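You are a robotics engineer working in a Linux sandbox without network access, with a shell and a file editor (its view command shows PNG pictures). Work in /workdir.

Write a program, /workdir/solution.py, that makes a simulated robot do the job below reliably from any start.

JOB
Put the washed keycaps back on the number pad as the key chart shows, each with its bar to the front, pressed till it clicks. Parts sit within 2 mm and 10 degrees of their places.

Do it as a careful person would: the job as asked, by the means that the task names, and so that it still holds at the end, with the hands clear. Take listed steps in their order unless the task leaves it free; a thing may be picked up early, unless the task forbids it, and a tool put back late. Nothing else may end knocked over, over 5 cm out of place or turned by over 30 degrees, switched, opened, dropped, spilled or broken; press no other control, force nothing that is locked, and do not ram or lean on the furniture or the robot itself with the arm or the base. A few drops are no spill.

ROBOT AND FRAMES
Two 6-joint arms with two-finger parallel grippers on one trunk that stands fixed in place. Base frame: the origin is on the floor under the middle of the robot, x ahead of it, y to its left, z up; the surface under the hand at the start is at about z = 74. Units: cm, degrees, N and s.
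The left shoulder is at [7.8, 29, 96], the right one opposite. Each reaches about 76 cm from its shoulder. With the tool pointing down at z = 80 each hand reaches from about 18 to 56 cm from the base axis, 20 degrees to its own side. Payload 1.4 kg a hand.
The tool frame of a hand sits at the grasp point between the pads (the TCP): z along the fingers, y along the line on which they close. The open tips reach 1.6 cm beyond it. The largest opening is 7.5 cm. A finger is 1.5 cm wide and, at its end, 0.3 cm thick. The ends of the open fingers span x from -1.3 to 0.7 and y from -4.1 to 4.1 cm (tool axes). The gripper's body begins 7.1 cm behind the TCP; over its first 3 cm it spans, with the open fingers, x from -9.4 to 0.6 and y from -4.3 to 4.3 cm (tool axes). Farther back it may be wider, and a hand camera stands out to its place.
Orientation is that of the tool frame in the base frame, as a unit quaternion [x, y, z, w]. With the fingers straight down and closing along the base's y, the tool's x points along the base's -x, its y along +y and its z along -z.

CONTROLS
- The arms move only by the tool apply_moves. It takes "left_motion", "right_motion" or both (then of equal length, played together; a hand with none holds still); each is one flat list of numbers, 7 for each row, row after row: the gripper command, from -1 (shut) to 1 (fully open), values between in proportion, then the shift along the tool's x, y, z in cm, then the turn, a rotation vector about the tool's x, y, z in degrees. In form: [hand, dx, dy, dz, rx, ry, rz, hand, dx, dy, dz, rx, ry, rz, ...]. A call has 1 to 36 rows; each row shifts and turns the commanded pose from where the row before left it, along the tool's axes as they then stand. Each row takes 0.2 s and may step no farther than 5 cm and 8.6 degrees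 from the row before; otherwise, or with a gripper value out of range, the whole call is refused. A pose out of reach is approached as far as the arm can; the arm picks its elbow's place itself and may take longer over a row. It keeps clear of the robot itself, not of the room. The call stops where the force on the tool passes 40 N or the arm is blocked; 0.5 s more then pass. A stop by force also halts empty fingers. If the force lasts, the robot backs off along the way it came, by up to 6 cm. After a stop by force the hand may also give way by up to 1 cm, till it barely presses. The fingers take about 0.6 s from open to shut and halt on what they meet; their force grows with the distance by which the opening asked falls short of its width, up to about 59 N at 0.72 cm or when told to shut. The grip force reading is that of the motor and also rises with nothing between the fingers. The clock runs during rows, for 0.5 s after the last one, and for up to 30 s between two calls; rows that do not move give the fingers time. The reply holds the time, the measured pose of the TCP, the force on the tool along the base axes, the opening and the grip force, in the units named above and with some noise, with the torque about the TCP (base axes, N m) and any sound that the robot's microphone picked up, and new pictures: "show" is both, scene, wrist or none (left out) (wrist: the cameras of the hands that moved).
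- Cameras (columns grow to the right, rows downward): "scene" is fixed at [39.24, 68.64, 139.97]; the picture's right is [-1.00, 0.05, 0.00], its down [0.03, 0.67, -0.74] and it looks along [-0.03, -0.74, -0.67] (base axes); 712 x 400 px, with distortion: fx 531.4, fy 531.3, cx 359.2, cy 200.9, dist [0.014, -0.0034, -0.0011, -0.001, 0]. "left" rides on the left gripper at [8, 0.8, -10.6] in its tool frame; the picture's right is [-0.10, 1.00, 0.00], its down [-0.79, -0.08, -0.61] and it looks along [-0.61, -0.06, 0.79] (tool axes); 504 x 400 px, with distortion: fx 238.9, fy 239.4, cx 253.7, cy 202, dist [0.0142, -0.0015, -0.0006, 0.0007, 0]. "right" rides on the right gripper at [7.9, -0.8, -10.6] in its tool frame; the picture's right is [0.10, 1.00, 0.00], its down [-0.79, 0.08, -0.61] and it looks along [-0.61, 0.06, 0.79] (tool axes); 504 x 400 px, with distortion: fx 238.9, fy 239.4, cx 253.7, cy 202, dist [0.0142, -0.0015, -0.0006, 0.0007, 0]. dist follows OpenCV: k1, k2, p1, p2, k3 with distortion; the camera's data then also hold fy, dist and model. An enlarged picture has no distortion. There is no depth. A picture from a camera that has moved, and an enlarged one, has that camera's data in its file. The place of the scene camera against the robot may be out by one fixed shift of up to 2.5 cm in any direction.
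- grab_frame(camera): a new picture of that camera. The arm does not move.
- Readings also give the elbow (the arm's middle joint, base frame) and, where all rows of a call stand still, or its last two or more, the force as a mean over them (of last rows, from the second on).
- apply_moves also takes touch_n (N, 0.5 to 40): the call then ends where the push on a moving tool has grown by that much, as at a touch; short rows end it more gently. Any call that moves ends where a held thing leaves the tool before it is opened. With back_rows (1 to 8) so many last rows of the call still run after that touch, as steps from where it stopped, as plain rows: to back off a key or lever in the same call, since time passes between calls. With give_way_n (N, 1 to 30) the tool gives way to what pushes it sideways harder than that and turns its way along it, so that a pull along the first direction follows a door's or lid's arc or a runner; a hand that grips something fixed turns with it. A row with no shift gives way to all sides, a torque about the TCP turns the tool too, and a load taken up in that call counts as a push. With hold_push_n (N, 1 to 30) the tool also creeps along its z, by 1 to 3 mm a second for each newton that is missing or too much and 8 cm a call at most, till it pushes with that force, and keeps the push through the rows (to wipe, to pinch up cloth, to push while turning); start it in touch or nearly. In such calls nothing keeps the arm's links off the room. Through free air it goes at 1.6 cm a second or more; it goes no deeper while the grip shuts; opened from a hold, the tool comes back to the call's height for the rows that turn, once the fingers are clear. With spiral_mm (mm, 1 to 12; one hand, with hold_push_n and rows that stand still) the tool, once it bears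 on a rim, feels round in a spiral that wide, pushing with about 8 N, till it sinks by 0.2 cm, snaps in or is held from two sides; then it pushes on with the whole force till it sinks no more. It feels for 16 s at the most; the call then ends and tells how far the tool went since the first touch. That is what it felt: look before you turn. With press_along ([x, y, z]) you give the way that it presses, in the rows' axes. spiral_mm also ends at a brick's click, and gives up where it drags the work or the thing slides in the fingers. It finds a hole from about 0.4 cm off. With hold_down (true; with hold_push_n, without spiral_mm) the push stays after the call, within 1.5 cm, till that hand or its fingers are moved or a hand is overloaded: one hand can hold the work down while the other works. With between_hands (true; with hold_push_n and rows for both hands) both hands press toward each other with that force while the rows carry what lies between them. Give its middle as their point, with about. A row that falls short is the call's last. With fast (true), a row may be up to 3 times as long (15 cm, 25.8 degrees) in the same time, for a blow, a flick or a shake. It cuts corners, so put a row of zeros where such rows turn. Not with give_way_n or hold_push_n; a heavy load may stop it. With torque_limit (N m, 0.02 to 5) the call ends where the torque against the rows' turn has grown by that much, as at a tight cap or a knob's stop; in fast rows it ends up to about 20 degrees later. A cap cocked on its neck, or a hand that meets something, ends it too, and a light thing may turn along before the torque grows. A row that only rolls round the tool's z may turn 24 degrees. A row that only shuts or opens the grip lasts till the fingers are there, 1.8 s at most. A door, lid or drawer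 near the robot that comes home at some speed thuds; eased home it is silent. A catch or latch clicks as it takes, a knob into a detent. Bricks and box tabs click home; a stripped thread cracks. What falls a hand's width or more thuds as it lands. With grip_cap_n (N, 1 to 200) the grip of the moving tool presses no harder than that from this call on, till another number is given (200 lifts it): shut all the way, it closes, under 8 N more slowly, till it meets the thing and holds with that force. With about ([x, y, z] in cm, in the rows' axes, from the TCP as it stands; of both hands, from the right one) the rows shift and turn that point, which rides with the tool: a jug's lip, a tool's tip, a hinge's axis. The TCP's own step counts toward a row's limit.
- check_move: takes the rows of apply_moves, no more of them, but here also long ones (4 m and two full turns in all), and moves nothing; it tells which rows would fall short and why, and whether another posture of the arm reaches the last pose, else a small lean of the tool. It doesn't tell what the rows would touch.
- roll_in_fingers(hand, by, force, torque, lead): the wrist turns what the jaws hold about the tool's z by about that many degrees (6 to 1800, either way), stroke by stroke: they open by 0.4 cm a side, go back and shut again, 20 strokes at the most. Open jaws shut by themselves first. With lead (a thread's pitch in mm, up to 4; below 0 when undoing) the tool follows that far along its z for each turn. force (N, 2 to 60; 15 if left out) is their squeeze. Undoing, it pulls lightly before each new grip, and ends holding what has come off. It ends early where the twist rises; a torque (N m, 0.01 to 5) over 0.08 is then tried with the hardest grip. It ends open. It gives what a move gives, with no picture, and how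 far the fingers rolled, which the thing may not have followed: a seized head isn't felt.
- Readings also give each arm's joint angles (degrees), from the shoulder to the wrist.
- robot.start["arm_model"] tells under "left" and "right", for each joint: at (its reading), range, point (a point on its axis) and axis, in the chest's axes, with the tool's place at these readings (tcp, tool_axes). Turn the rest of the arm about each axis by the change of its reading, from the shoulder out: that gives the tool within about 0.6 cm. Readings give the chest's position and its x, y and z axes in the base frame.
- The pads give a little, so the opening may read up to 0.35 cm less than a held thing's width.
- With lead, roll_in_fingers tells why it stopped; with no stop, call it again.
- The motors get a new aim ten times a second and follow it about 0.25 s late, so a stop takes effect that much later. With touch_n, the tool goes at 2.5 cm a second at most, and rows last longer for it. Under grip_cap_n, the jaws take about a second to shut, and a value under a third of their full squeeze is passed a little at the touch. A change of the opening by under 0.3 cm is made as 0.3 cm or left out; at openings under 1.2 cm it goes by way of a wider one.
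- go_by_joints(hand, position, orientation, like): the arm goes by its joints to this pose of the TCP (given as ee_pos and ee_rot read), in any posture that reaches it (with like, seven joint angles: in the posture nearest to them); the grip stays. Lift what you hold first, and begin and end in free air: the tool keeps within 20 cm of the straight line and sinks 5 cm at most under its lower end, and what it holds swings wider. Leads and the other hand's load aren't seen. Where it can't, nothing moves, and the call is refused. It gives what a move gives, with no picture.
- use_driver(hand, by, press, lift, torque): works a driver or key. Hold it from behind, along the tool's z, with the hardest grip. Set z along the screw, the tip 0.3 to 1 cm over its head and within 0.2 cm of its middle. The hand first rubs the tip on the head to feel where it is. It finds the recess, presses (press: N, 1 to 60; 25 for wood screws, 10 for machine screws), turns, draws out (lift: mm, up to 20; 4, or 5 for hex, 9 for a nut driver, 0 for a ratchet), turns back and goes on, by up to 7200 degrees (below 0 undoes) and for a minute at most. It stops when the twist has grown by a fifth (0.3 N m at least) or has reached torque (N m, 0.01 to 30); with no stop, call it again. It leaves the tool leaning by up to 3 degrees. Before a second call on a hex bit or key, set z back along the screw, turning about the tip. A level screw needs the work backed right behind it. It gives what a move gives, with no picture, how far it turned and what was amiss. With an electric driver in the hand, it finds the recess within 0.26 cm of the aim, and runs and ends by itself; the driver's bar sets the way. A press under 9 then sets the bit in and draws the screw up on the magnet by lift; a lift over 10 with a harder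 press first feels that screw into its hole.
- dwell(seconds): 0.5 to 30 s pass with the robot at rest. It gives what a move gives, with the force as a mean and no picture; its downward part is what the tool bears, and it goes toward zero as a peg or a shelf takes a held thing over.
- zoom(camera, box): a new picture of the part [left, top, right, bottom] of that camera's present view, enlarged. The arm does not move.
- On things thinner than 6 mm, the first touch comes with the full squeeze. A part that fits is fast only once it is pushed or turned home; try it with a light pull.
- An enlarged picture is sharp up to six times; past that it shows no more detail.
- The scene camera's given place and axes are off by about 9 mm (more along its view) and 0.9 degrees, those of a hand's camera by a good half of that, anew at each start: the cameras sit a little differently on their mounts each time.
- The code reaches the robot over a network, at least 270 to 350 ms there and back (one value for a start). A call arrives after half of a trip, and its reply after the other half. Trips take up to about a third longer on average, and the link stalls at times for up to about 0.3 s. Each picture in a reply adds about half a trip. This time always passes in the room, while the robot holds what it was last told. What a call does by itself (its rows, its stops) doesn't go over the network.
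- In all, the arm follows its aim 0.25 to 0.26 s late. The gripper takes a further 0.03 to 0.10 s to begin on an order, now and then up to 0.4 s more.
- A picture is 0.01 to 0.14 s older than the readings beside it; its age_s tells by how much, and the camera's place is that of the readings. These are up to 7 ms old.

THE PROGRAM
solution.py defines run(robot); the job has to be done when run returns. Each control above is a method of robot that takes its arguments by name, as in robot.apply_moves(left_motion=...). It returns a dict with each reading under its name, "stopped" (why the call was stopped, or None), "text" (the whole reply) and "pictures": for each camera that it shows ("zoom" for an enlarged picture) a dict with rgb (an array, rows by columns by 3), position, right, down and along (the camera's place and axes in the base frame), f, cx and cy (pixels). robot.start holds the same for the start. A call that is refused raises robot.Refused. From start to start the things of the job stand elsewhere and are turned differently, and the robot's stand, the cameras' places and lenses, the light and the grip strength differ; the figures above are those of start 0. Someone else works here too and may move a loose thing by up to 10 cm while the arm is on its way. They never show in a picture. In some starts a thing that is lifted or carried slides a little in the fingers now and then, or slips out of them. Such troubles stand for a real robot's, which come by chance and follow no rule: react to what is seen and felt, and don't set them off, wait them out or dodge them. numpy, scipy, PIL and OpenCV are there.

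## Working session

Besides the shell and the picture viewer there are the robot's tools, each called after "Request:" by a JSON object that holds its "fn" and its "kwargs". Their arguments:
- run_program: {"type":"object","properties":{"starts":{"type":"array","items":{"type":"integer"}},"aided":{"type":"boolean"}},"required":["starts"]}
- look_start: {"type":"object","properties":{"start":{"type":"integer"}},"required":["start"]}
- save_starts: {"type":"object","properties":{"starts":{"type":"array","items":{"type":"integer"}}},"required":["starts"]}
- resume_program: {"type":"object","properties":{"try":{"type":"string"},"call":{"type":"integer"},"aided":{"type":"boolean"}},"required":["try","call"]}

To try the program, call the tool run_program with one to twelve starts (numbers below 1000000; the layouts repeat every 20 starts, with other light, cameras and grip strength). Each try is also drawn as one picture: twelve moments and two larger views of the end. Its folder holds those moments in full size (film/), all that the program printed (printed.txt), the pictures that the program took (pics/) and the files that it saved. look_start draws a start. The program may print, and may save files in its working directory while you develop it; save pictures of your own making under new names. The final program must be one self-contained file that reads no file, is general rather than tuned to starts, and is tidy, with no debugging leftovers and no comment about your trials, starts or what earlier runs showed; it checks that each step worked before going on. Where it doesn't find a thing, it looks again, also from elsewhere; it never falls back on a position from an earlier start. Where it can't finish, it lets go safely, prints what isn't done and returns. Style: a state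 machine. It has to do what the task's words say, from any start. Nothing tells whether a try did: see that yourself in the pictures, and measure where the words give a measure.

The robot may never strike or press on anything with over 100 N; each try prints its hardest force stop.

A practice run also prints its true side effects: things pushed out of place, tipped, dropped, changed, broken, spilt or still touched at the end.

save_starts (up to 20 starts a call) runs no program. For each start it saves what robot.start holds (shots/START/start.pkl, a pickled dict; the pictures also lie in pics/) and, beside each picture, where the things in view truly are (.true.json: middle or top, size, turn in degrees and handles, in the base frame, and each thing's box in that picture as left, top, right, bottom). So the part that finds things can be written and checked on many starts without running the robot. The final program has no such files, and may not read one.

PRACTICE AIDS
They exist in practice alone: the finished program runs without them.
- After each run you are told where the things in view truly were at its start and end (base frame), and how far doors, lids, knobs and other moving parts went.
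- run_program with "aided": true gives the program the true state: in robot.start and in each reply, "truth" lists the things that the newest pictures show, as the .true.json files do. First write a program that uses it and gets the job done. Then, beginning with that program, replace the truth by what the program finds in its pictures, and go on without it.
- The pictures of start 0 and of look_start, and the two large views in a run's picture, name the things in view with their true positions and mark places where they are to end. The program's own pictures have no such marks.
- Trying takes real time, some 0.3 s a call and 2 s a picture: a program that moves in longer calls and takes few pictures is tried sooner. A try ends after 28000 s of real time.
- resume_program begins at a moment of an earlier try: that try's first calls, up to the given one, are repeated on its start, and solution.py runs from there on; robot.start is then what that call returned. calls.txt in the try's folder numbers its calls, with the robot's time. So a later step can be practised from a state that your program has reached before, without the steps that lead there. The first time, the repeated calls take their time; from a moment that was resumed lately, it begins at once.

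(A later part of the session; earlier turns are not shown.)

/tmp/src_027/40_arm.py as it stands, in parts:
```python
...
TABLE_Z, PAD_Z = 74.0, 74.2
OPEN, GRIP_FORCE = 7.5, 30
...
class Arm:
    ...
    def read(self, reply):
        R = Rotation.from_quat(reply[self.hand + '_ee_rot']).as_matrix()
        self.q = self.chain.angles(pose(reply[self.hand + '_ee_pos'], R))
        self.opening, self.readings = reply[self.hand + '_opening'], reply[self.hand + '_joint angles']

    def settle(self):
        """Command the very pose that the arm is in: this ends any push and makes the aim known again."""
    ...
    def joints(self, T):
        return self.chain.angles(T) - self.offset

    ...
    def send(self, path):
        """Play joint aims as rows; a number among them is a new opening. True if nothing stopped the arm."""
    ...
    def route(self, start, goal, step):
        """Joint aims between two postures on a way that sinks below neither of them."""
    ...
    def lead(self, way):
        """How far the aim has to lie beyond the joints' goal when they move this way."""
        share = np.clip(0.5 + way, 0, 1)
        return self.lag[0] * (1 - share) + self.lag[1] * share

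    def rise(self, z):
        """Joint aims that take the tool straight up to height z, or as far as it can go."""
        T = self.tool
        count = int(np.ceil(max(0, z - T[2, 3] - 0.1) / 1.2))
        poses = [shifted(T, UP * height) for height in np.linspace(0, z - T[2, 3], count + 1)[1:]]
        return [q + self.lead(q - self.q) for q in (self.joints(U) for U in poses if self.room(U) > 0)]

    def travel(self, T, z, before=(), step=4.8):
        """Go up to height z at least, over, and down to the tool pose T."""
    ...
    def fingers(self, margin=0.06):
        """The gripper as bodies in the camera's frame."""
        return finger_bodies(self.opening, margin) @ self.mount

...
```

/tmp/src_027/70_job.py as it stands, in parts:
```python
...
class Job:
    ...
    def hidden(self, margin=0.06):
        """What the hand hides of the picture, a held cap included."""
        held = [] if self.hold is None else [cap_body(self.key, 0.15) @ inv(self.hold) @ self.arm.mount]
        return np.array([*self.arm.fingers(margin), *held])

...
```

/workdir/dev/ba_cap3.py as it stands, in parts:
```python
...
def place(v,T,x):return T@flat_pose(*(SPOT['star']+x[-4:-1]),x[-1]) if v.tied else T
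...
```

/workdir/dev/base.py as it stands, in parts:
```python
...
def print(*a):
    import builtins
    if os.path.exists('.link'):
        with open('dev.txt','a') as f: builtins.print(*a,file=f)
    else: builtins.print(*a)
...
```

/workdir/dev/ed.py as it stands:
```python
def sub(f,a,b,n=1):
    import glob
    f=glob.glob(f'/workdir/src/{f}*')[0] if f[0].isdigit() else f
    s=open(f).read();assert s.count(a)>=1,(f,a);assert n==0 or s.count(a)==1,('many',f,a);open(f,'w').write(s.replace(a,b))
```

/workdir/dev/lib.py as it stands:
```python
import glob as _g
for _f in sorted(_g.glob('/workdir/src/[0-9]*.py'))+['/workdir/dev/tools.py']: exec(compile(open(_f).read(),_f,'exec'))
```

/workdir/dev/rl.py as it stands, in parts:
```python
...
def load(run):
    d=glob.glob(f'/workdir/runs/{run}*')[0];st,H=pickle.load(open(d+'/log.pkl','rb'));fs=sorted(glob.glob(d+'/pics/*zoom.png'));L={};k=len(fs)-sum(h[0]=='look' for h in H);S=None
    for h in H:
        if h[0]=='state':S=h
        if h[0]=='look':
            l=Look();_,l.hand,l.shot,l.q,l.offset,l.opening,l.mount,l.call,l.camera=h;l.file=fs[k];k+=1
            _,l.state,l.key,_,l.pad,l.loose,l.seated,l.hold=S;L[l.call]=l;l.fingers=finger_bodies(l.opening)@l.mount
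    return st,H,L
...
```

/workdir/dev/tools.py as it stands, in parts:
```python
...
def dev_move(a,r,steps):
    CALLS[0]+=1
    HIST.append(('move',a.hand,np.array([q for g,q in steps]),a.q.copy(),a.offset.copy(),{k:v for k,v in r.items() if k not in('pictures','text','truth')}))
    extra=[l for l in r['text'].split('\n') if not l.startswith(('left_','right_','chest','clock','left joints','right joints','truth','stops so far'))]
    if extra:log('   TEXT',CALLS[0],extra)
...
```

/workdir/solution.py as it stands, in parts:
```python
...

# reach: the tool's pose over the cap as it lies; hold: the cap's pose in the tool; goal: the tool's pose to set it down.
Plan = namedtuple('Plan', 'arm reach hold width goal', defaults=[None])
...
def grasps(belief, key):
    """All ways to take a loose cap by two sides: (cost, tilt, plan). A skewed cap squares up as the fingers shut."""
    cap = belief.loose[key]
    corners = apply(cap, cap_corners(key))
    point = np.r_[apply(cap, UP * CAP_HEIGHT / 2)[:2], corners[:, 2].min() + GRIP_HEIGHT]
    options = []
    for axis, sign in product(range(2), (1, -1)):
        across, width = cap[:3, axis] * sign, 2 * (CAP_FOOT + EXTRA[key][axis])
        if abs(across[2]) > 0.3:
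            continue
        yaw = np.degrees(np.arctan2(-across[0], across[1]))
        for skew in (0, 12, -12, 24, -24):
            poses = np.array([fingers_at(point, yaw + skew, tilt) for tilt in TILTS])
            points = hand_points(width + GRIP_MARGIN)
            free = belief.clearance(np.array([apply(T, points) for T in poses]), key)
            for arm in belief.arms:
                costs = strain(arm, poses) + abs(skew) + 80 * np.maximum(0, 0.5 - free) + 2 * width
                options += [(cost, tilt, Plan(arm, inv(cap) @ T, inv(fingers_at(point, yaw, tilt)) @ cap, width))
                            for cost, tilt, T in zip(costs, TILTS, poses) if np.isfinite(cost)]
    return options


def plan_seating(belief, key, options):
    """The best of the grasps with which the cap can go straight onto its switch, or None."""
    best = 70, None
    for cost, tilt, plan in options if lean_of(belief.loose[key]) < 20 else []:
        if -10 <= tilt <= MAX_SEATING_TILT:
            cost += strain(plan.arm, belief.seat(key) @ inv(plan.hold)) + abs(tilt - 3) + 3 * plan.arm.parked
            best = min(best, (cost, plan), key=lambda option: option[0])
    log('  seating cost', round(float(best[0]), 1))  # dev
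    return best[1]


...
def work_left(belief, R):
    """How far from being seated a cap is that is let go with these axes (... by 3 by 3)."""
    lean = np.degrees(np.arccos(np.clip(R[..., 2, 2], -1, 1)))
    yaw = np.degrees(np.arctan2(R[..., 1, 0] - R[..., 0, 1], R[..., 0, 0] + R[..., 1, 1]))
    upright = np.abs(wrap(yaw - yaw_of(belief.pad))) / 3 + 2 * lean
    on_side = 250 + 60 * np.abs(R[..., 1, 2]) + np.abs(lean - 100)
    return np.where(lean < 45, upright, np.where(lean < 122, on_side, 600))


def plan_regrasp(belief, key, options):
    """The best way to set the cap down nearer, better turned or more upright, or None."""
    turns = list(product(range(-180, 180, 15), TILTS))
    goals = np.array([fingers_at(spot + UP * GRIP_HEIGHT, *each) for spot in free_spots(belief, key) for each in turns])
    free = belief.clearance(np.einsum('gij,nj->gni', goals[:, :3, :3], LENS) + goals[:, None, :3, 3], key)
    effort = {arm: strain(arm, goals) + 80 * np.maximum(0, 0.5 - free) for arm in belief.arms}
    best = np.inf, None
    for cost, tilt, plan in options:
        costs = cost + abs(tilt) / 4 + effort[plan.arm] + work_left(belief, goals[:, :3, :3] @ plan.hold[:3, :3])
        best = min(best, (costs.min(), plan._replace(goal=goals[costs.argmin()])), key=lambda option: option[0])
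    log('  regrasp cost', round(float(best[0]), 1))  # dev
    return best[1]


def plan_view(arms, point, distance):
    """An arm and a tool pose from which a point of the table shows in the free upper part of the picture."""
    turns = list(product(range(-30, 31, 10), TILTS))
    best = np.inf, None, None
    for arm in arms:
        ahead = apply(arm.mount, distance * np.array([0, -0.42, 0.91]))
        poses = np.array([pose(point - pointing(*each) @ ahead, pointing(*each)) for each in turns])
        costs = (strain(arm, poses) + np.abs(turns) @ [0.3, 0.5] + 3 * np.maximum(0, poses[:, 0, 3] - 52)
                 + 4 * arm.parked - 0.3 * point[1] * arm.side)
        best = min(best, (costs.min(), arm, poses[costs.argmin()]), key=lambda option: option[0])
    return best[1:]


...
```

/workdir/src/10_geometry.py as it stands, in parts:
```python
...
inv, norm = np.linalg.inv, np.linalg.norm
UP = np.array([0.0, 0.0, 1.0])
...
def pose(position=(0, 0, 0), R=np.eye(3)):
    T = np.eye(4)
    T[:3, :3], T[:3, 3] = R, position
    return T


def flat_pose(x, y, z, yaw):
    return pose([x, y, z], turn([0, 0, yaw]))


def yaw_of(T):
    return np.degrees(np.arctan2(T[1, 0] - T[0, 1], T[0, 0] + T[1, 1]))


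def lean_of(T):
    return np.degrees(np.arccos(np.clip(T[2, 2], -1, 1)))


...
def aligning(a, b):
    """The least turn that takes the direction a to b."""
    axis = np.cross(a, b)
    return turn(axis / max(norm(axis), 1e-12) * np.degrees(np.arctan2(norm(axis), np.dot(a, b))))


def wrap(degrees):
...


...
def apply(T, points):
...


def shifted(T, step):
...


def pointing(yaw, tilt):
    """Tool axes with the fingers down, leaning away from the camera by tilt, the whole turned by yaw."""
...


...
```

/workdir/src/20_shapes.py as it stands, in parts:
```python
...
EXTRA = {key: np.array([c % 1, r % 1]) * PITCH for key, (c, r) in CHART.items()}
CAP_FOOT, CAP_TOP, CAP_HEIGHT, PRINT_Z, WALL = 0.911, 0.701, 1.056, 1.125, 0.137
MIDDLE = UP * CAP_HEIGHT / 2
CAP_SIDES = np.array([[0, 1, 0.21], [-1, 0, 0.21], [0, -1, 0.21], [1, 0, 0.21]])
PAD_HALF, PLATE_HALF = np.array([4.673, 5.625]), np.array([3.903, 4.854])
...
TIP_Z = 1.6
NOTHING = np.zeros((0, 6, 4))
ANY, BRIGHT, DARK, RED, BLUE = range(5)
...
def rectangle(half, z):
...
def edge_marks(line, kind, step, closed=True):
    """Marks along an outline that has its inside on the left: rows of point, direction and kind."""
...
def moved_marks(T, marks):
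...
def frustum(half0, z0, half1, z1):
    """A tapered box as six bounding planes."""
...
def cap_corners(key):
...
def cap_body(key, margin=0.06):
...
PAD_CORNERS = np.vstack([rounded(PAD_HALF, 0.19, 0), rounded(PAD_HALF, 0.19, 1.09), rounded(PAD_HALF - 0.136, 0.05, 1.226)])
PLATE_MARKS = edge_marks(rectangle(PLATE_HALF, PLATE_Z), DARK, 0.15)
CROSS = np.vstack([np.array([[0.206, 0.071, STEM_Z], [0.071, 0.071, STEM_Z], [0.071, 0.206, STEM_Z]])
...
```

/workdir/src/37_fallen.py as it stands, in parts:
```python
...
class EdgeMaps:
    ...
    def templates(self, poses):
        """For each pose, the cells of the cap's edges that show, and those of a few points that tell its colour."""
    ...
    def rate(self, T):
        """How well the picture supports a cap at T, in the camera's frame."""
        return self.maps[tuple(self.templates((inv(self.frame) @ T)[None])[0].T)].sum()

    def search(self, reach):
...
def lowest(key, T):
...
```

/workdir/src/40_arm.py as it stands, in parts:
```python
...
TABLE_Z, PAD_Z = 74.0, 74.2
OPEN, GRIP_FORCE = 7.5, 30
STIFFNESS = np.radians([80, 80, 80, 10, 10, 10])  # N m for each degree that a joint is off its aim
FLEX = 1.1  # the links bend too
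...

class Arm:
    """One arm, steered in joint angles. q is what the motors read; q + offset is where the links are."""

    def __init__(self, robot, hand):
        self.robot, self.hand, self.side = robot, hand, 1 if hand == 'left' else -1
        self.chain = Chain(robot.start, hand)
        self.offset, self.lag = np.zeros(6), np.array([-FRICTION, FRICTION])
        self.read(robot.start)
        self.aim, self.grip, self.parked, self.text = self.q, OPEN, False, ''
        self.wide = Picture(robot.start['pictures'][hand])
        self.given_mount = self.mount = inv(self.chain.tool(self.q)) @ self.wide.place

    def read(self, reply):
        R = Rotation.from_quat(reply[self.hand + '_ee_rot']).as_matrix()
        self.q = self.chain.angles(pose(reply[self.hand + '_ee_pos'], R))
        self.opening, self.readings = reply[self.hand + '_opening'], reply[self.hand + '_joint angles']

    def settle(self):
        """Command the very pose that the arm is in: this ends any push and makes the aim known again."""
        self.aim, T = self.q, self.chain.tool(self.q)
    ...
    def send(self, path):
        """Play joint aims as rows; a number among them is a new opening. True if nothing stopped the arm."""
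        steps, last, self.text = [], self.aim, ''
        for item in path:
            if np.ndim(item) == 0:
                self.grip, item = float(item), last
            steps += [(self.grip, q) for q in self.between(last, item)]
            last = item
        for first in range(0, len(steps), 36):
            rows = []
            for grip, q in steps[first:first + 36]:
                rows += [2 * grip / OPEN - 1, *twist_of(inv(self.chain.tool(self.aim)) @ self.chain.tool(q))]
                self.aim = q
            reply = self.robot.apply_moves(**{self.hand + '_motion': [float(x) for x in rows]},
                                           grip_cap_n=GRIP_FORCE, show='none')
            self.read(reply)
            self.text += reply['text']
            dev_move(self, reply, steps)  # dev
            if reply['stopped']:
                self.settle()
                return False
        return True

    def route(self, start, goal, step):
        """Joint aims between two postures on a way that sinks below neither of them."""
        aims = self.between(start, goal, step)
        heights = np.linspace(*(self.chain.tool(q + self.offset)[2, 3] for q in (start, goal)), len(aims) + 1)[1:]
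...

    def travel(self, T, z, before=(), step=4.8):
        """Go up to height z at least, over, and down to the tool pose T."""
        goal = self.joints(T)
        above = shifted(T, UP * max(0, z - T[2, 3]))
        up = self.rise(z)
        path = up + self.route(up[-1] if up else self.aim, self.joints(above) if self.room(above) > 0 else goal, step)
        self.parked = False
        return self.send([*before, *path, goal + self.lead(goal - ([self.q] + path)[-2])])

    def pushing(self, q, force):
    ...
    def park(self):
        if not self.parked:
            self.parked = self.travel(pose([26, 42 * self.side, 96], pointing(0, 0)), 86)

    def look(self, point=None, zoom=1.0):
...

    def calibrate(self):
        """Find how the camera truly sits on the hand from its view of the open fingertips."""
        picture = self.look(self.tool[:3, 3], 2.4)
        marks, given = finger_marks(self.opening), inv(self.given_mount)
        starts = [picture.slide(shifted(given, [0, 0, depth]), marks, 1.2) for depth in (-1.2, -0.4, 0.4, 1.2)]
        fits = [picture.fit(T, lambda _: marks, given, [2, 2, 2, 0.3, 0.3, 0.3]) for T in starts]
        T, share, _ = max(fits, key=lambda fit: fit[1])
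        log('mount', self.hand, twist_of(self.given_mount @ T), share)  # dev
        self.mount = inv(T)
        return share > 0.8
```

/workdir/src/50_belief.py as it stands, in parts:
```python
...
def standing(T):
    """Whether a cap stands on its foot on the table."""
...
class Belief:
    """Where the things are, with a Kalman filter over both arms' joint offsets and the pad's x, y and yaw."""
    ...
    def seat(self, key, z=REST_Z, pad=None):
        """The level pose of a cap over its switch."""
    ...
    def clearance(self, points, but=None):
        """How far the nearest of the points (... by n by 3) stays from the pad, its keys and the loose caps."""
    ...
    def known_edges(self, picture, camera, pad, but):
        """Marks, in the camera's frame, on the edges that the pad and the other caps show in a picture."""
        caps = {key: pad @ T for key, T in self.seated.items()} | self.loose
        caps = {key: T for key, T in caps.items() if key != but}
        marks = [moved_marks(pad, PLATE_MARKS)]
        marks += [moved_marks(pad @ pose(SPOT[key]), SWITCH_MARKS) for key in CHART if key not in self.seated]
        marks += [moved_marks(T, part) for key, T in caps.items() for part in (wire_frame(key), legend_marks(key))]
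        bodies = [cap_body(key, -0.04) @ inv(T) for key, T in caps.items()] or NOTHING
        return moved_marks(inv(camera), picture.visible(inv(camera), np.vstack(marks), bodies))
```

View /workdir/v/m.png

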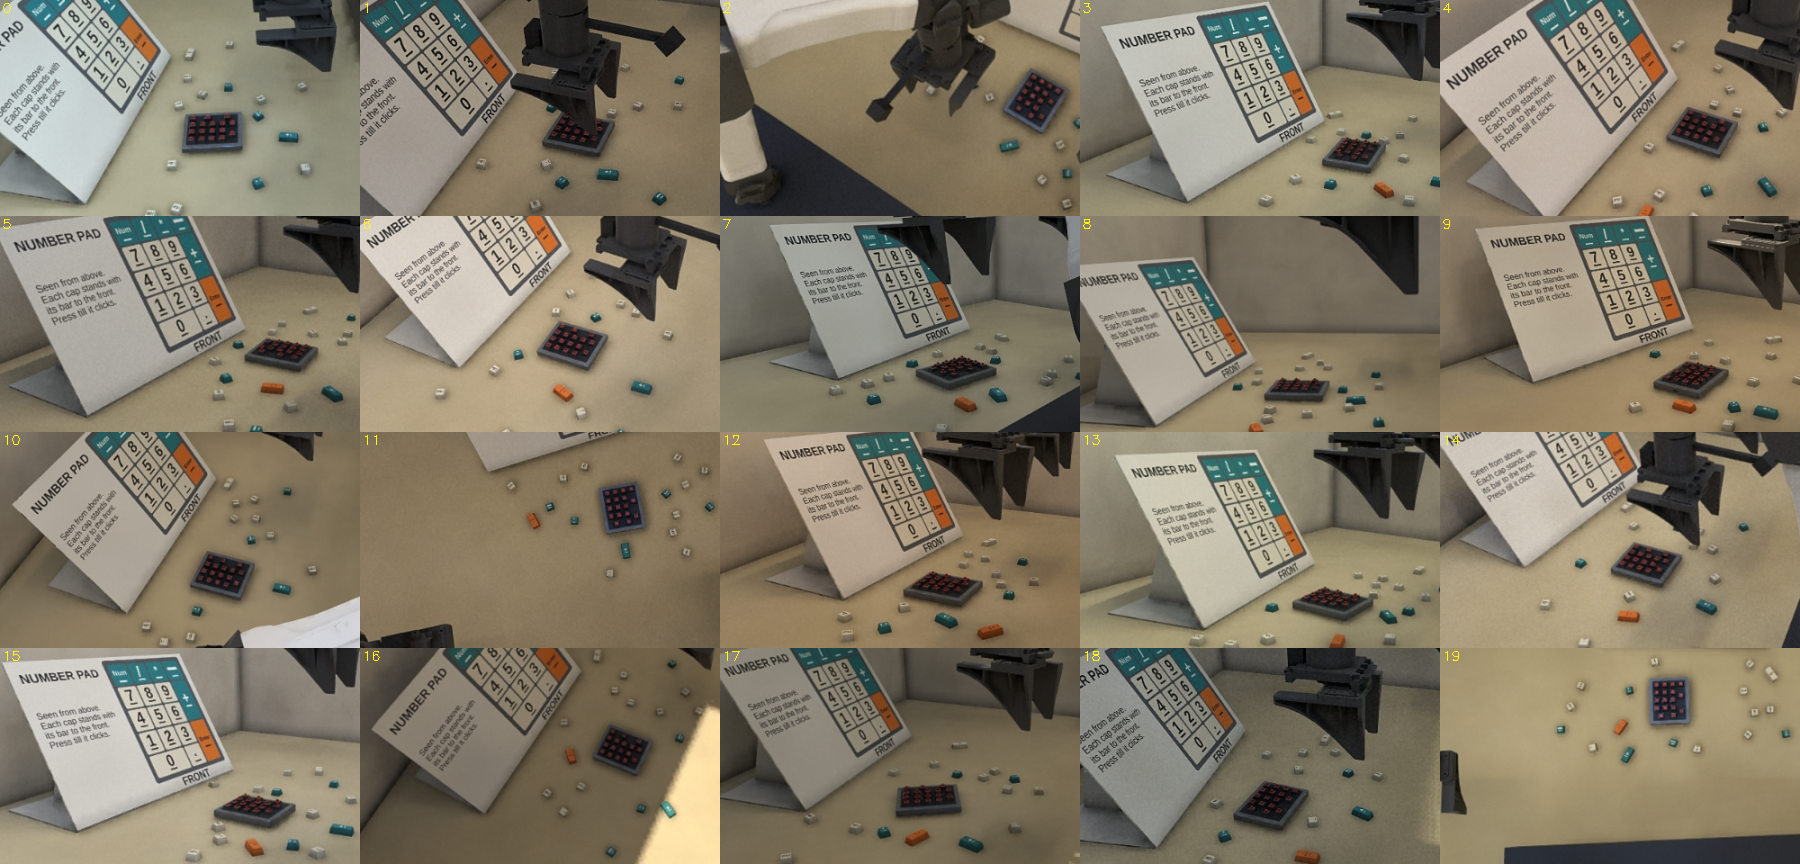

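```bash
cd /workdir; cp -r src /tmp/src_030; python3 - <<'E'
exec(open('dev/ed.py').read())
sub('40',"""OPEN, GRIP_FORCE = 7.5, 30
""","""OPEN, EMPTY, GRIP_FORCE = 7.5, 0.55, 30
""")
sub('40',"""class Arm:
""","""class Dropped(Exception):
    \"\"\"The fingers have lost what they held.\"\"\"


class Arm:
""")
sub('40',"""        self.aim, self.grip, self.parked, self.text = self.q, OPEN, False, ''
""","""        self.aim, self.grip, self.parked, self.text = self.q, OPEN, False, ''
        self.hold = None  # the pose of a held cap in the tool
        self.shunned = []  # tool poses at which something went wrong
""")
sub('40',"""reply[self.hand + '_joint angles']

""","""reply[self.hand + '_joint angles']
        self.text += reply.get('text', '')

""")
sub('40',"""        self.read(robot.start)
        self.aim, self.grip, self.parked, self.text = self.q, OPEN, False, ''
""","""        self.grip, self.parked, self.text = OPEN, False, ''
        self.read(robot.start)
        self.aim = self.q
""")
sub('40',"""            self.read(reply)
            self.text += reply['text']
            dev_move(self, reply, steps)  # dev
            if reply['stopped']:
                self.settle()
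                return False
        return True
""","""            self.read(reply)
            dev_move(self, reply, steps)  # dev
            astray = reply['stopped'] or 'out of reach' in reply['text']
            if astray:
                self.settle()
            if self.hold is not None and self.opening < EMPTY:
                raise Dropped
            if astray:
                return False
        return True
""")
sub('40',"""    def travel(self, T, z, before=(), step=4.8):
        \"\"\"Go up to height z at least, over, and down to the tool pose T.\"\"\"
        goal = self.joints(T)
        above = shifted(T, UP * max(0, z - T[2, 3]))
        up = self.rise(z)
        path = up + self.route(up[-1] if up else self.aim, self.joints(above) if self.room(above) > 0 else goal, step)
        self.parked = False
        return self.send([*before, *path, goal + self.lead(goal - ([self.q] + path)[-2])])
""","""    def travel(self, T, z, opening=None):
        \"\"\"Go up to height z at least, over, and down to the tool pose T; after a stop, go on by a higher way.\"\"\"
        if self.parked:
            self.settle()
        self.parked, goal = False, self.joints(T)
        for height in (z, z + 1, z + 5):
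            up, above = self.rise(height), shifted(T, UP * max(0, height - T[2, 3]))
            over = self.route(up[-1] if up else self.aim, self.joints(above) if self.room(above) > 0 else goal,
                              4.8 if self.hold is None else 2.6)
            last = goal + self.lead(goal - ([self.q] + up + over)[-2])
            if self.send([*up, *([] if opening in (None, self.grip) else [opening]), *over, last]):
                return True
        return False
""")
sub('40',"""        if not self.parked:
            self.parked = self.travel(pose([26, 42 * self.side, 96], pointing(0, 0)), 86)
""","""        if not self.parked:
            self.parked = self.travel(pose([26, 42 * self.side, 96], pointing(0, 0)), 86)
""")
sub('40',"""    def calibrate(self):""","""    def hidden(self, key, margin=0.06):
        \"\"\"What the hand hides of the picture, a held cap included.\"\"\"
        held = [] if self.hold is None else [cap_body(key, 0.15) @ inv(self.hold) @ self.mount]
        return np.array([*self.fingers(margin), *held])

    def calibrate(self):""")
sub('40',"""        self.mount = inv(T)
        return share > 0.8""","""        if share > self.mount_share:
            self.mount, self.mount_share = inv(T), share
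        return share > 0.8""")
sub('40',"""@ self.wide.place
""","""@ self.wide.place
        self.mount_share = 0.4
""")
sub('20',"""PLATE_MARKS = ""","""PAD_MARKS = np.vstack([edge_marks(line, ANY, 0.15) for line in (*np.split(PAD_CORNERS, 3), *np.stack(np.split(PAD_CORNERS, 3), 1)[1::4])])
PLATE_MARKS = """)
sub('50',"""        marks = [moved_marks(pad, PLATE_MARKS)]
""","""        marks = [moved_marks(pad, PLATE_MARKS), moved_marks(pad, PAD_MARKS)]
""")
sub('50',"""        bodies = [cap_body(key, -0.04) @ inv(T) for key, T in caps.items()] or NOTHING
""","""        bodies = [cap_body(key, -0.04) @ inv(T) for key, T in caps.items()]
        bodies.append(frustum(PAD_HALF - 0.15, -1, PAD_HALF - 0.15, 1.05) @ inv(pad))
""")
sub('37',"""        \"\"\"How well the picture supports a cap at T, in the camera's frame.\"\"\"
        return self.maps[tuple(self.templates((inv(self.frame) @ T)[None])[0].T)].sum()
""","""        \"\"\"How well the picture supports a cap at T, in the camera's frame; not at all if the colour is wrong.\"\"\"
        cells = self.templates((inv(self.frame) @ T)[None])[0]
        support = self.maps[tuple(cells.T)]
        return support.sum() if support[cells[:, 0] == 8].mean() > -1.1 else -np.inf
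""")
E
cat > src/60_plan.py <<'E'


# ---------------------------------------------------------------- choosing a grasp

GRIP_HEIGHT = 0.64  # of the fingertips over a cap's foot: low enough to hold, high enough to fit between keys
HOVER = 2.2
TILTS = np.arange(-25, 46, 5)
MIN_ROOM = 8
LENS = np.vstack([rectangle([1.6, 2.4], z) for z in (-12.2, -9)]) + [8, 0, 0]
TIPS = rectangle([0.54, 0.9], 1.55)

# reach: the tool's pose over the cap as it lies; hold: the cap's pose in the tool; goal: the tool's pose to set it down.
Plan = namedtuple('Plan', 'arm reach hold width opening goal', defaults=[None])


def each_applied(poses, points):
    return points @ poses[:, :3, :3].transpose(0, 2, 1) + poses[:, None, :3, 3]


def fingers_at(point, yaw, tilt):
    """The tool pose whose fingertips are over the point, their lowest corner level with it."""
    R = pointing(yaw, tilt)
    middle = R @ [0.324 * np.clip(tilt / 25, -1, 1), 0, 1.55]
    return pose(point - np.r_[middle[:2], (TIPS @ R[2]).min()], R)


def hand_points(opening):
    """Points on the open fingers and on the camera, in the tool frame."""
    rows = [[x, side * (opening / 2 + y * (0.3 + 0.25 * (TIP_Z - z))), z] for z in (1.55, 0.5, -0.5)
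            for side in (1, -1) for x in np.linspace(0.6, -0.54 - 0.9 * (TIP_Z - z), 4) for y in (0, 1)]
    return np.vstack([rows, LENS])


def crowding(free):
    """The cost of leaving only so much room round the hand."""
    return 80 * np.maximum(0, 0.5 - free) + 1500 * np.maximum(0, -0.05 - free)


def strain(arm, poses):
    """The cost of working at one or many tool poses and just above; infinite beyond reach or too near the trunk."""
    above = poses.copy()
    above[..., 2, 3] += HOVER + 0.8
    room = np.minimum(arm.room(poses), arm.room(above))
    cost = np.maximum(0, 32 - room)
    for T in arm.shunned:
        near = norm(poses[..., :3, 3] - T[:3, 3], axis=-1) < 1.5
        cost = cost + 30 * near * (np.sum(poses[..., :3, :3] * T[:3, :3], (-1, -2)) > 2.98)
    return np.where((room < MIN_ROOM) | (poses[..., 0, :] @ [0, 0, -25, 1] < 17), np.inf, cost)


def grip_choices(key, cap):
    """Fingertip points and spare openings with which a cap may be taken, with their costs."""
    if standing(cap):
        points = [(0, apply(cap, UP * GRIP_HEIGHT))]
    else:
        heights, middle = apply(cap, cap_corners(key))[:, 2], apply(cap, UP * 0.35)
        floor = max(heights.min(), TABLE_Z)
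        points = [(60 / (heights.max() - z), np.r_[middle[:2], z]) for z in np.arange(floor + 0.3, heights.max() - 0.3, 0.22)]
    return [(cost + extra, point, spare) for cost, point in points for extra, spare in ((0, 1.6), (20, 0.9), (60, 0.3))]


def grasps(belief, key):
    """All ways to take a loose cap by two sides: (cost, tilt, plan). A skewed cap squares up as the fingers shut."""
    cap, options = belief.loose[key], []
    choices, middle = grip_choices(key, cap), apply(cap, MIDDLE)
    for axis, sign in product(range(2), (1, -1)):
        across, width = cap[:3, axis] * sign, 2 * (CAP_FOOT + EXTRA[key][axis])
        if abs(across[2]) > 0.75:
            continue
        yaw, level = np.degrees(np.arctan2(-across[0], across[1])), across * [1, 1, 0] / norm(across[:2])
        squared = pose(middle, aligning(across, level) @ cap[:3, :3]) @ pose(-MIDDLE)
        span = max(width, np.ptp(apply(cap, cap_corners(key)) @ level))
        for skew in (0, 12, -12, 24, -24):
            turned = np.array([fingers_at(np.zeros(3), yaw + skew, tilt) for tilt in TILTS])
            costs = np.array([cost + crowding(belief.clearance(each_applied(turned, hand_points(span + spare)) + point, key))
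                              for cost, point, spare in choices])
            for T, tilt, cost, k in zip(turned, TILTS, costs.min(0), costs.argmin(0)):
                _, point, spare = choices[k]
                cost += abs(skew) + 2 * width + 100 * across[2] ** 2 + max(0, tilt - 30)
                hold = inv(fingers_at(point, yaw, tilt)) @ squared
                options += [(cost + strain(arm, shifted(T, point)), tilt, Plan(arm, inv(cap) @ shifted(T, point), hold, width, span + spare))
                            for arm in belief.arms]
    return [option for option in options if np.isfinite(option[0])]


def plan_seating(belief, key, options, limit):
    """The best grasp, at no more than that cost, with which the cap can go straight onto its switch, or None."""
    best = limit, None
    for cost, tilt, plan in options if standing(belief.loose[key]) else []:
        cost += strain(plan.arm, belief.seat(key) @ inv(plan.hold)) + 3 * plan.arm.parked
        cost += abs(tilt - 3) + 8 * max(0, tilt - 30) + 8 * max(0, -10 - tilt)
        best = min(best, (cost, plan), key=lambda option: option[0])
    log('  seating cost', round(float(best[0]), 1))  # dev
    return best[1]


def free_spots(belief, key):
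    """A few roomy places on the table: (cost, point), the cost growing away from where both arms reach well."""
    grid = np.array([[x, y, TABLE_Z] for x in np.arange(29, 47.0) for y in np.arange(-22, 23.0)])
    tight = 4 * np.maximum(0, 4.5 - belief.clearance(grid[:, None] + UP * 0.1, key)) ** 2
    wishes = [(36, 0), *product([36], (-7, 7)), *product((32, 42), (-15, 15))]
    chosen = {np.argmin(tight + 0.5 * norm(grid[:, :2] - wish, axis=1)) for wish in wishes}
    return [(tight[k] + max(0, norm(grid[k, :2] - wishes[0]) - 7), grid[k]) for k in chosen]


def work_left(belief, R):
    """How far from being seated a cap is that is let go with these axes (... by 3 by 3)."""
    lean = np.degrees(np.arccos(np.clip(R[..., 2, 2], -1, 1)))
    yaw = np.degrees(np.arctan2(R[..., 1, 0] - R[..., 0, 1], R[..., 0, 0] + R[..., 1, 1]))
    upright = np.abs(wrap(yaw - yaw_of(belief.pad))) / 3 + 2 * lean + 4 * np.maximum(0, lean - 40)
    on_side = 350 + 80 * np.abs(R[..., 1, 2]) + np.abs(lean - 100) + 4 * np.maximum(0, lean - 113)
    return np.where(lean < 52, upright, np.where(lean < 122, on_side, 800 + 80 * np.abs(R[..., 1, :2]).min(-1)))


def plan_regrasp(belief, key, options):
    """The best way to set the cap down nearer, better turned or more upright, or None."""
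    turns = np.array([fingers_at(UP * GRIP_HEIGHT, *each) for each in product(range(-180, 180, 15), TILTS)])
    spots = free_spots(belief, key)
    goals = np.array([shifted(T, spot) for _, spot in spots for T in turns])
    effort = np.repeat([cost for cost, _ in spots], len(turns)) + crowding(belief.clearance(each_applied(goals, LENS), key))
    effort = {arm: effort + strain(arm, goals) for arm in belief.arms}
    best = np.inf, None
    for cost, tilt, plan in options:
        left = np.tile(work_left(belief, turns[:, :3, :3] @ plan.hold[:3, :3]), len(spots))
        costs = cost + abs(tilt) / 4 + effort[plan.arm] + left
        best = min(best, (costs.min(), plan._replace(goal=goals[costs.argmin()])), key=lambda option: option[0])
    log('  regrasp cost', round(float(best[0]), 1))  # dev
    if best[1] is None:
        return None
    plan = best[1]
    bottom = min(lowest(key, plan.goal @ plan.hold), apply(plan.goal, TIPS)[:, 2].min())
    return plan._replace(goal=shifted(plan.goal, UP * (TABLE_Z - bottom)))


def easiest(arms, turns, costs, place):
    """The arm and the tool pose, of those that place(arm, R) gives for each yaw and tilt, that cost least."""
    best = np.inf, None, None
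    for arm in arms:
        poses = np.array([place(arm, pointing(*each)) for each in turns])
        total = (costs + strain(arm, poses) + 3 * np.maximum(0, poses[:, 0, 3] - 52) + 4 * arm.parked
                 - 0.3 * arm.side * poses[:, 1, 3].mean())
        best = min(best, (total.min(), arm, poses[total.argmin()]), key=lambda option: option[0])
    return best[1:]


def plan_view(arms, point, distance, yaw):
    """An arm and a tool pose from which a point of the table shows in the free upper part of the picture."""
    turns = np.array(list(product(range(yaw - 30, yaw + 31, 10), TILTS)))
    return easiest(arms, turns, np.abs(turns - [yaw, 0]) @ [0.3, 0.5],
                   lambda arm, R: pose(point - R @ apply(arm.mount, distance * np.array([0, -0.42, 0.91])), R))


def plan_push(arms, point):
    """An arm and a tool pose that set the lowest corner of the shut fingertips on a point."""
    turns = np.array(list(product(range(-60, 61, 15), TILTS[TILTS >= 10])))
    return easiest(arms, turns, np.abs(turns) @ [0.1, 1], lambda _, R: pose(point - R @ [0.5, 0, 1.57], R))
E
cat > dev/t_plan2.py <<'E'
exec(open('/workdir/dev/lib.py').read())
import json,sys
def truths(s):
    th={}
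    for f in glob.glob(f'/workdir/shots/{s%20}/pics/*.true.json'):
        for t in json.load(open(f))['things']: th[t['name'].split()[0]]=t
    return th
log=lambda *a:None
class R:pass
def setup(s):
    r=R();r.start=pickle.load(open(f'/workdir/shots/{s}/start.pkl','rb'));A=[Arm(r,h) for h in('left','right')];b=Belief(A);th=truths(s)
    p=th.pop('number');b.pad=flat_pose(*p['centre'][:2],PAD_Z,p['yaw'])
    b.loose={k:flat_pose(*t['centre'][:2],74,t['yaw']) for k,t in th.items()}
    return b
def fall(k,C):
    l=lean_of(C)
    if l<54:return flat_pose(*C[:2,3],74,yaw_of(C))
    n=np.array([UP] if l>123 else CAP_SIDES)@C[:3,:3].T
    C=pose(apply(C,MIDDLE),aligning(n[n[:,2].argmin()],-UP)@C[:3,:3])@pose(-MIDDLE)
    return shifted(C,UP*(74-lowest(k,C)))
tl=lambda T:round(np.degrees(np.arcsin(-T[2,0])))
def solve(b,k):
    txt=f'{k}:'
    for n in range(7):
        o=grasps(b,k);pl=plan_seating(b,k,o,70+30*max(0,n-1))
        if pl is None: pl=plan_regrasp(b,k,o)
        if pl is None: txt+='NONE';break
        T=b.loose[k]@pl.reach
        txt+=f"{pl.arm.hand[0]}{tl(T)}"
        if pl.goal is None:break
        C=pl.goal@pl.hold;b.loose[k]=fall(k,C);txt+=f'>{tl(pl.goal)}({lean_of(C):.0f}) ' if lean_of(C)>1 else '>'
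    del b.loose[k];return txt
if sys.argv[1]=='a':
  for s in range(0,20,2):
    b=setup(s);t=time.time()
    print(s,' '.join(solve(b,k) for k in sorted(b.loose,key=lambda k:-b.seat(k)[0,3])),round(time.time()-t,1))
else:
  rng=np.random.default_rng(int(sys.argv[2]))
  for s in range(24):
    b=setup(s%20);k=rng.choice(list(b.loose));t=time.time()
    while True:
        C=fall(k,pose([rng.uniform(30,62),rng.uniform(-20,30),75],Rotation.random(random_state=rng.integers(1e6)).as_matrix()))
        if b.clearance(apply(C,cap_corners(k)),k)>0:break
    b.loose[k]=C;print(C[:2,3].round(),round(lean_of(C)),round(b.clearance(apply(C,cap_corners(k)),k),1),solve(b,k),round(time.time()-t,1))
E
(python3 dev/t_plan2.py a > /tmp/a.txt 2>&1 &) ; python3 dev/t_plan2.py b 0; sleep 20; cat /tmp/a.txt
```

```text
[ 39. -18.] 180 7.6 two:r-25>45(110) r-25>45(32) l5 1.9
[56. 26.] 0 4.0 slash:l10 0.3
[53.  7.] 180 1.1 plus:l-25>45(110) r-20>45(37) r10 1.8
[ 56. -20.] 102 4.1 four:r-25>45(32) r-10 1.1
[31. 16.] 102 4.2 eight:l-25>45(32) l5 1.1
[58.  7.] 102 1.1 two:l45>-25(32) l5 1.1
[ 44. -18.] 180 11.9 slash:r-25>45(110) r-20>45(37) l15 1.9
[51. 12.] 180 1.4 lock:l-25>45(110) r-25>45(32) l25 1.8
[42. 30.] 102 10.6 minus:l-25>45(32) r20 1.0
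[52. 13.] 102 1.0 two:l-25>45(32) l20 1.0
[ 42. -13.] 102 2.2 two:r-25>45(32) l5 1.0
[47. -4.] 102 1.0 four:l-25>45(32) l5 1.0
[41.  9.] 0 0.2 nine:l5>l5 0.7
[58. -9.] 180 4.2 seven:r-25>45(110) r-20>45(37) l15 1.8
[33. 22.] 102 2.0 six:l-25>45(32) r15 1.0
[38. 24.] 180 4.1 nine:l-25>45(110) l-20>45(37) l15 1.8
[ 40. -12.] 180 0.7 slash:r-25>45(110) r-25>45(32) r15 1.8
[55. -8.] 102 8.4 two:r20>20(102) r-20>45(37) l5 1.8
[ 43. -10.] 102 1.0 one:r-25>45(32) l20 1.1
[49. -5.] 0 0.0 enter:l20 0.3
[ 42. -15.] 102 4.6 three:r-25>45(32) l5 1.1
[60.  2.] 0 0.9 five:l30 0.3
[62. 27.] 102 0.8 enter:l-25>45(32) r5 1.9
[54.  5.] 102 1.4 lock:l-25>45(32) r15 1.1
0 lock:l15 slash:l25 star:l15 minus:l20 seven:l25 eight:l15 nine:l15 plus:l15 four:l15 five:r25 six:l5 one:r25 two:r20 three:l5 enter:l5 4.2
2 lock:l30 slash:r25 star:l25 minus:l30 seven:l15 eight:l15 nine:r15 plus:r10 four:l10 five:r15 six:r15 one:r15 two:r10 three:l15 enter:l15 4.3
4 lock:l5 slash:l5 star:l5 minus:l5 seven:l5 eight:l5 nine:l5 plus:l5 four:l5 five:l5 six:l5 one:l5 two:l30 three:l5 enter:l5 4.2
6 lock:l-5 slash:l30 star:l30 minus:l20 seven:l5 eight:l15 nine:l15 plus:l0 four:l30 five:l20 six:l15 one:l30 two:l35>l5 three:l45>l5 enter:l5 4.6
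8 lock:r40>l20 slash:r25 star:r20 minus:r20 seven:l15 eight:l15 nine:r20 plus:r10 four:l10 five:r30 six:r25 one:r15 two:r10 three:l10 enter:l15 4.5
10 lock:l20 slash:r30 star:l15 minus:l20 seven:l5 eight:l10 nine:l15 plus:l15 four:l15 five:r25 six:r20 one:r25 two:r20 three:l15 enter:l5 4.2
12 lock:l5 slash:l15 star:l0 minus:l0 seven:l5 eight:l5 nine:l5 plus:l5 four:l0 five:l25 six:r30 one:l5 two:l25 three:l5 enter:l5 4.3
14 lock:r30 slash:r30 star:l30 minus:r20 seven:l15 eight:l25 nine:r15 plus:r10 four:l10 five:r15 six:r15 one:r20 two:r10 three:l10 enter:l15 4.2
16 lock:r20 slash:r15 star:r15 minus:r30 seven:r15 eight:l25 nine:r10 plus:r5 four:r40>r10 five:r5 six:r5 one:r5 two:r5 three:l20 enter:l30>r5 5.0
18 one:r-25>l20 four:l35>l25 seven:l30 lock:l25 two:r0>l15 five:l30 eight:l20 slash:r30 three:l15 six:r15>l15 nine:l25 star:l25 enter:l5 plus:l10 minus:l15 5.9
```

```bash
cd /workdir; wc -l src/*; sed -n 1,30p src/40_arm.py; grep -n "def travel" -A16 src/40_arm.py; grep -n "^def " src/60_plan.py
```

```text
    9 src/00_head.py
  125 src/10_geometry.py
  141 src/20_shapes.py
   65 src/25_legends.py
  183 src/30_vision.py
  117 src/35_find.py
  128 src/37_fallen.py
  205 src/40_arm.py
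  105 src/50_belief.py
  156 src/60_plan.py
  248 src/70_job.py
 1482 total


# ---------------------------------------------------------------- the arms

TABLE_Z, PAD_Z = 74.0, 74.2
OPEN, EMPTY, GRIP_FORCE = 7.5, 0.55, 30
STIFFNESS = np.radians([80, 80, 80, 10, 10, 10])  # N m for each degree that a joint is off its aim
FLEX = 1.1  # the links bend too
FRICTION = np.array([0.28, 1.0, 0.6, 0.55, 0.5, 0.45])  # degrees by which a moving joint trails its aim


class Dropped(Exception):
    """The fingers have lost what they held."""


class Arm:
    """One arm, steered in joint angles. q is what the motors read; q + offset is where the links are."""

    def __init__(self, robot, hand):
        self.robot, self.hand, self.side = robot, hand, 1 if hand == 'left' else -1
        self.chain = Chain(robot.start, hand)
        self.offset, self.lag = np.zeros(6), np.array([-FRICTION, FRICTION])
        self.grip, self.parked, self.text = OPEN, False, ''
        self.read(robot.start)
        self.aim = self.q
        self.hold = None  # the pose of a held cap in the tool
        self.shunned = []  # tool poses at which something went wrong
        self.wide = Picture(robot.start['pictures'][hand])
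        self.given_mount = self.mount = inv(self.chain.tool(self.q)) @ self.wide.place
        self.mount_share = 0.4
125:    def travel(self, T, z, opening=None):
126-        """Go up to height z at least, over, and down to the tool pose T; after a stop, go on by a higher way."""
127-        if self.parked:
128-            self.settle()
129-        self.parked, goal = False, self.joints(T)
130-        for height in (z, z + 1, z + 5):
131-            up, above = self.rise(height), shifted(T, UP * max(0, height - T[2, 3]))
132-            over = self.route(up[-1] if up else self.aim, self.joints(above) if self.room(above) > 0 else goal,
133-                              4.8 if self.hold is None else 2.6)
134-            last = goal + self.lead(goal - ([self.q] + up + over)[-2])
135-            if self.send([*up, *([] if opening in (None, self.grip) else [opening]), *over, last]):
136-                return True
137-        return False
138-
139-    def pushing(self, q, force):
140-        """How far the aims have to lie beyond the joints for the fingertips to press straight down."""
141-        J = self.chain.jacobian(q + self.offset, [0, 0, TIP_Z])
16:def each_applied(poses, points):
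20:def fingers_at(point, yaw, tilt):
27:def hand_points(opening):
34:def crowding(free):
39:def strain(arm, poses):
51:def grip_choices(key, cap):
62:def grasps(belief, key):
86:def plan_seating(belief, key, options, limit):
97:def free_spots(belief, key):
106:def work_left(belief, R):
115:def plan_regrasp(belief, key, options):
135:def easiest(arms, turns, costs, place):
146:def plan_view(arms, point, distance, yaw):
153:def plan_push(arms, point):
```

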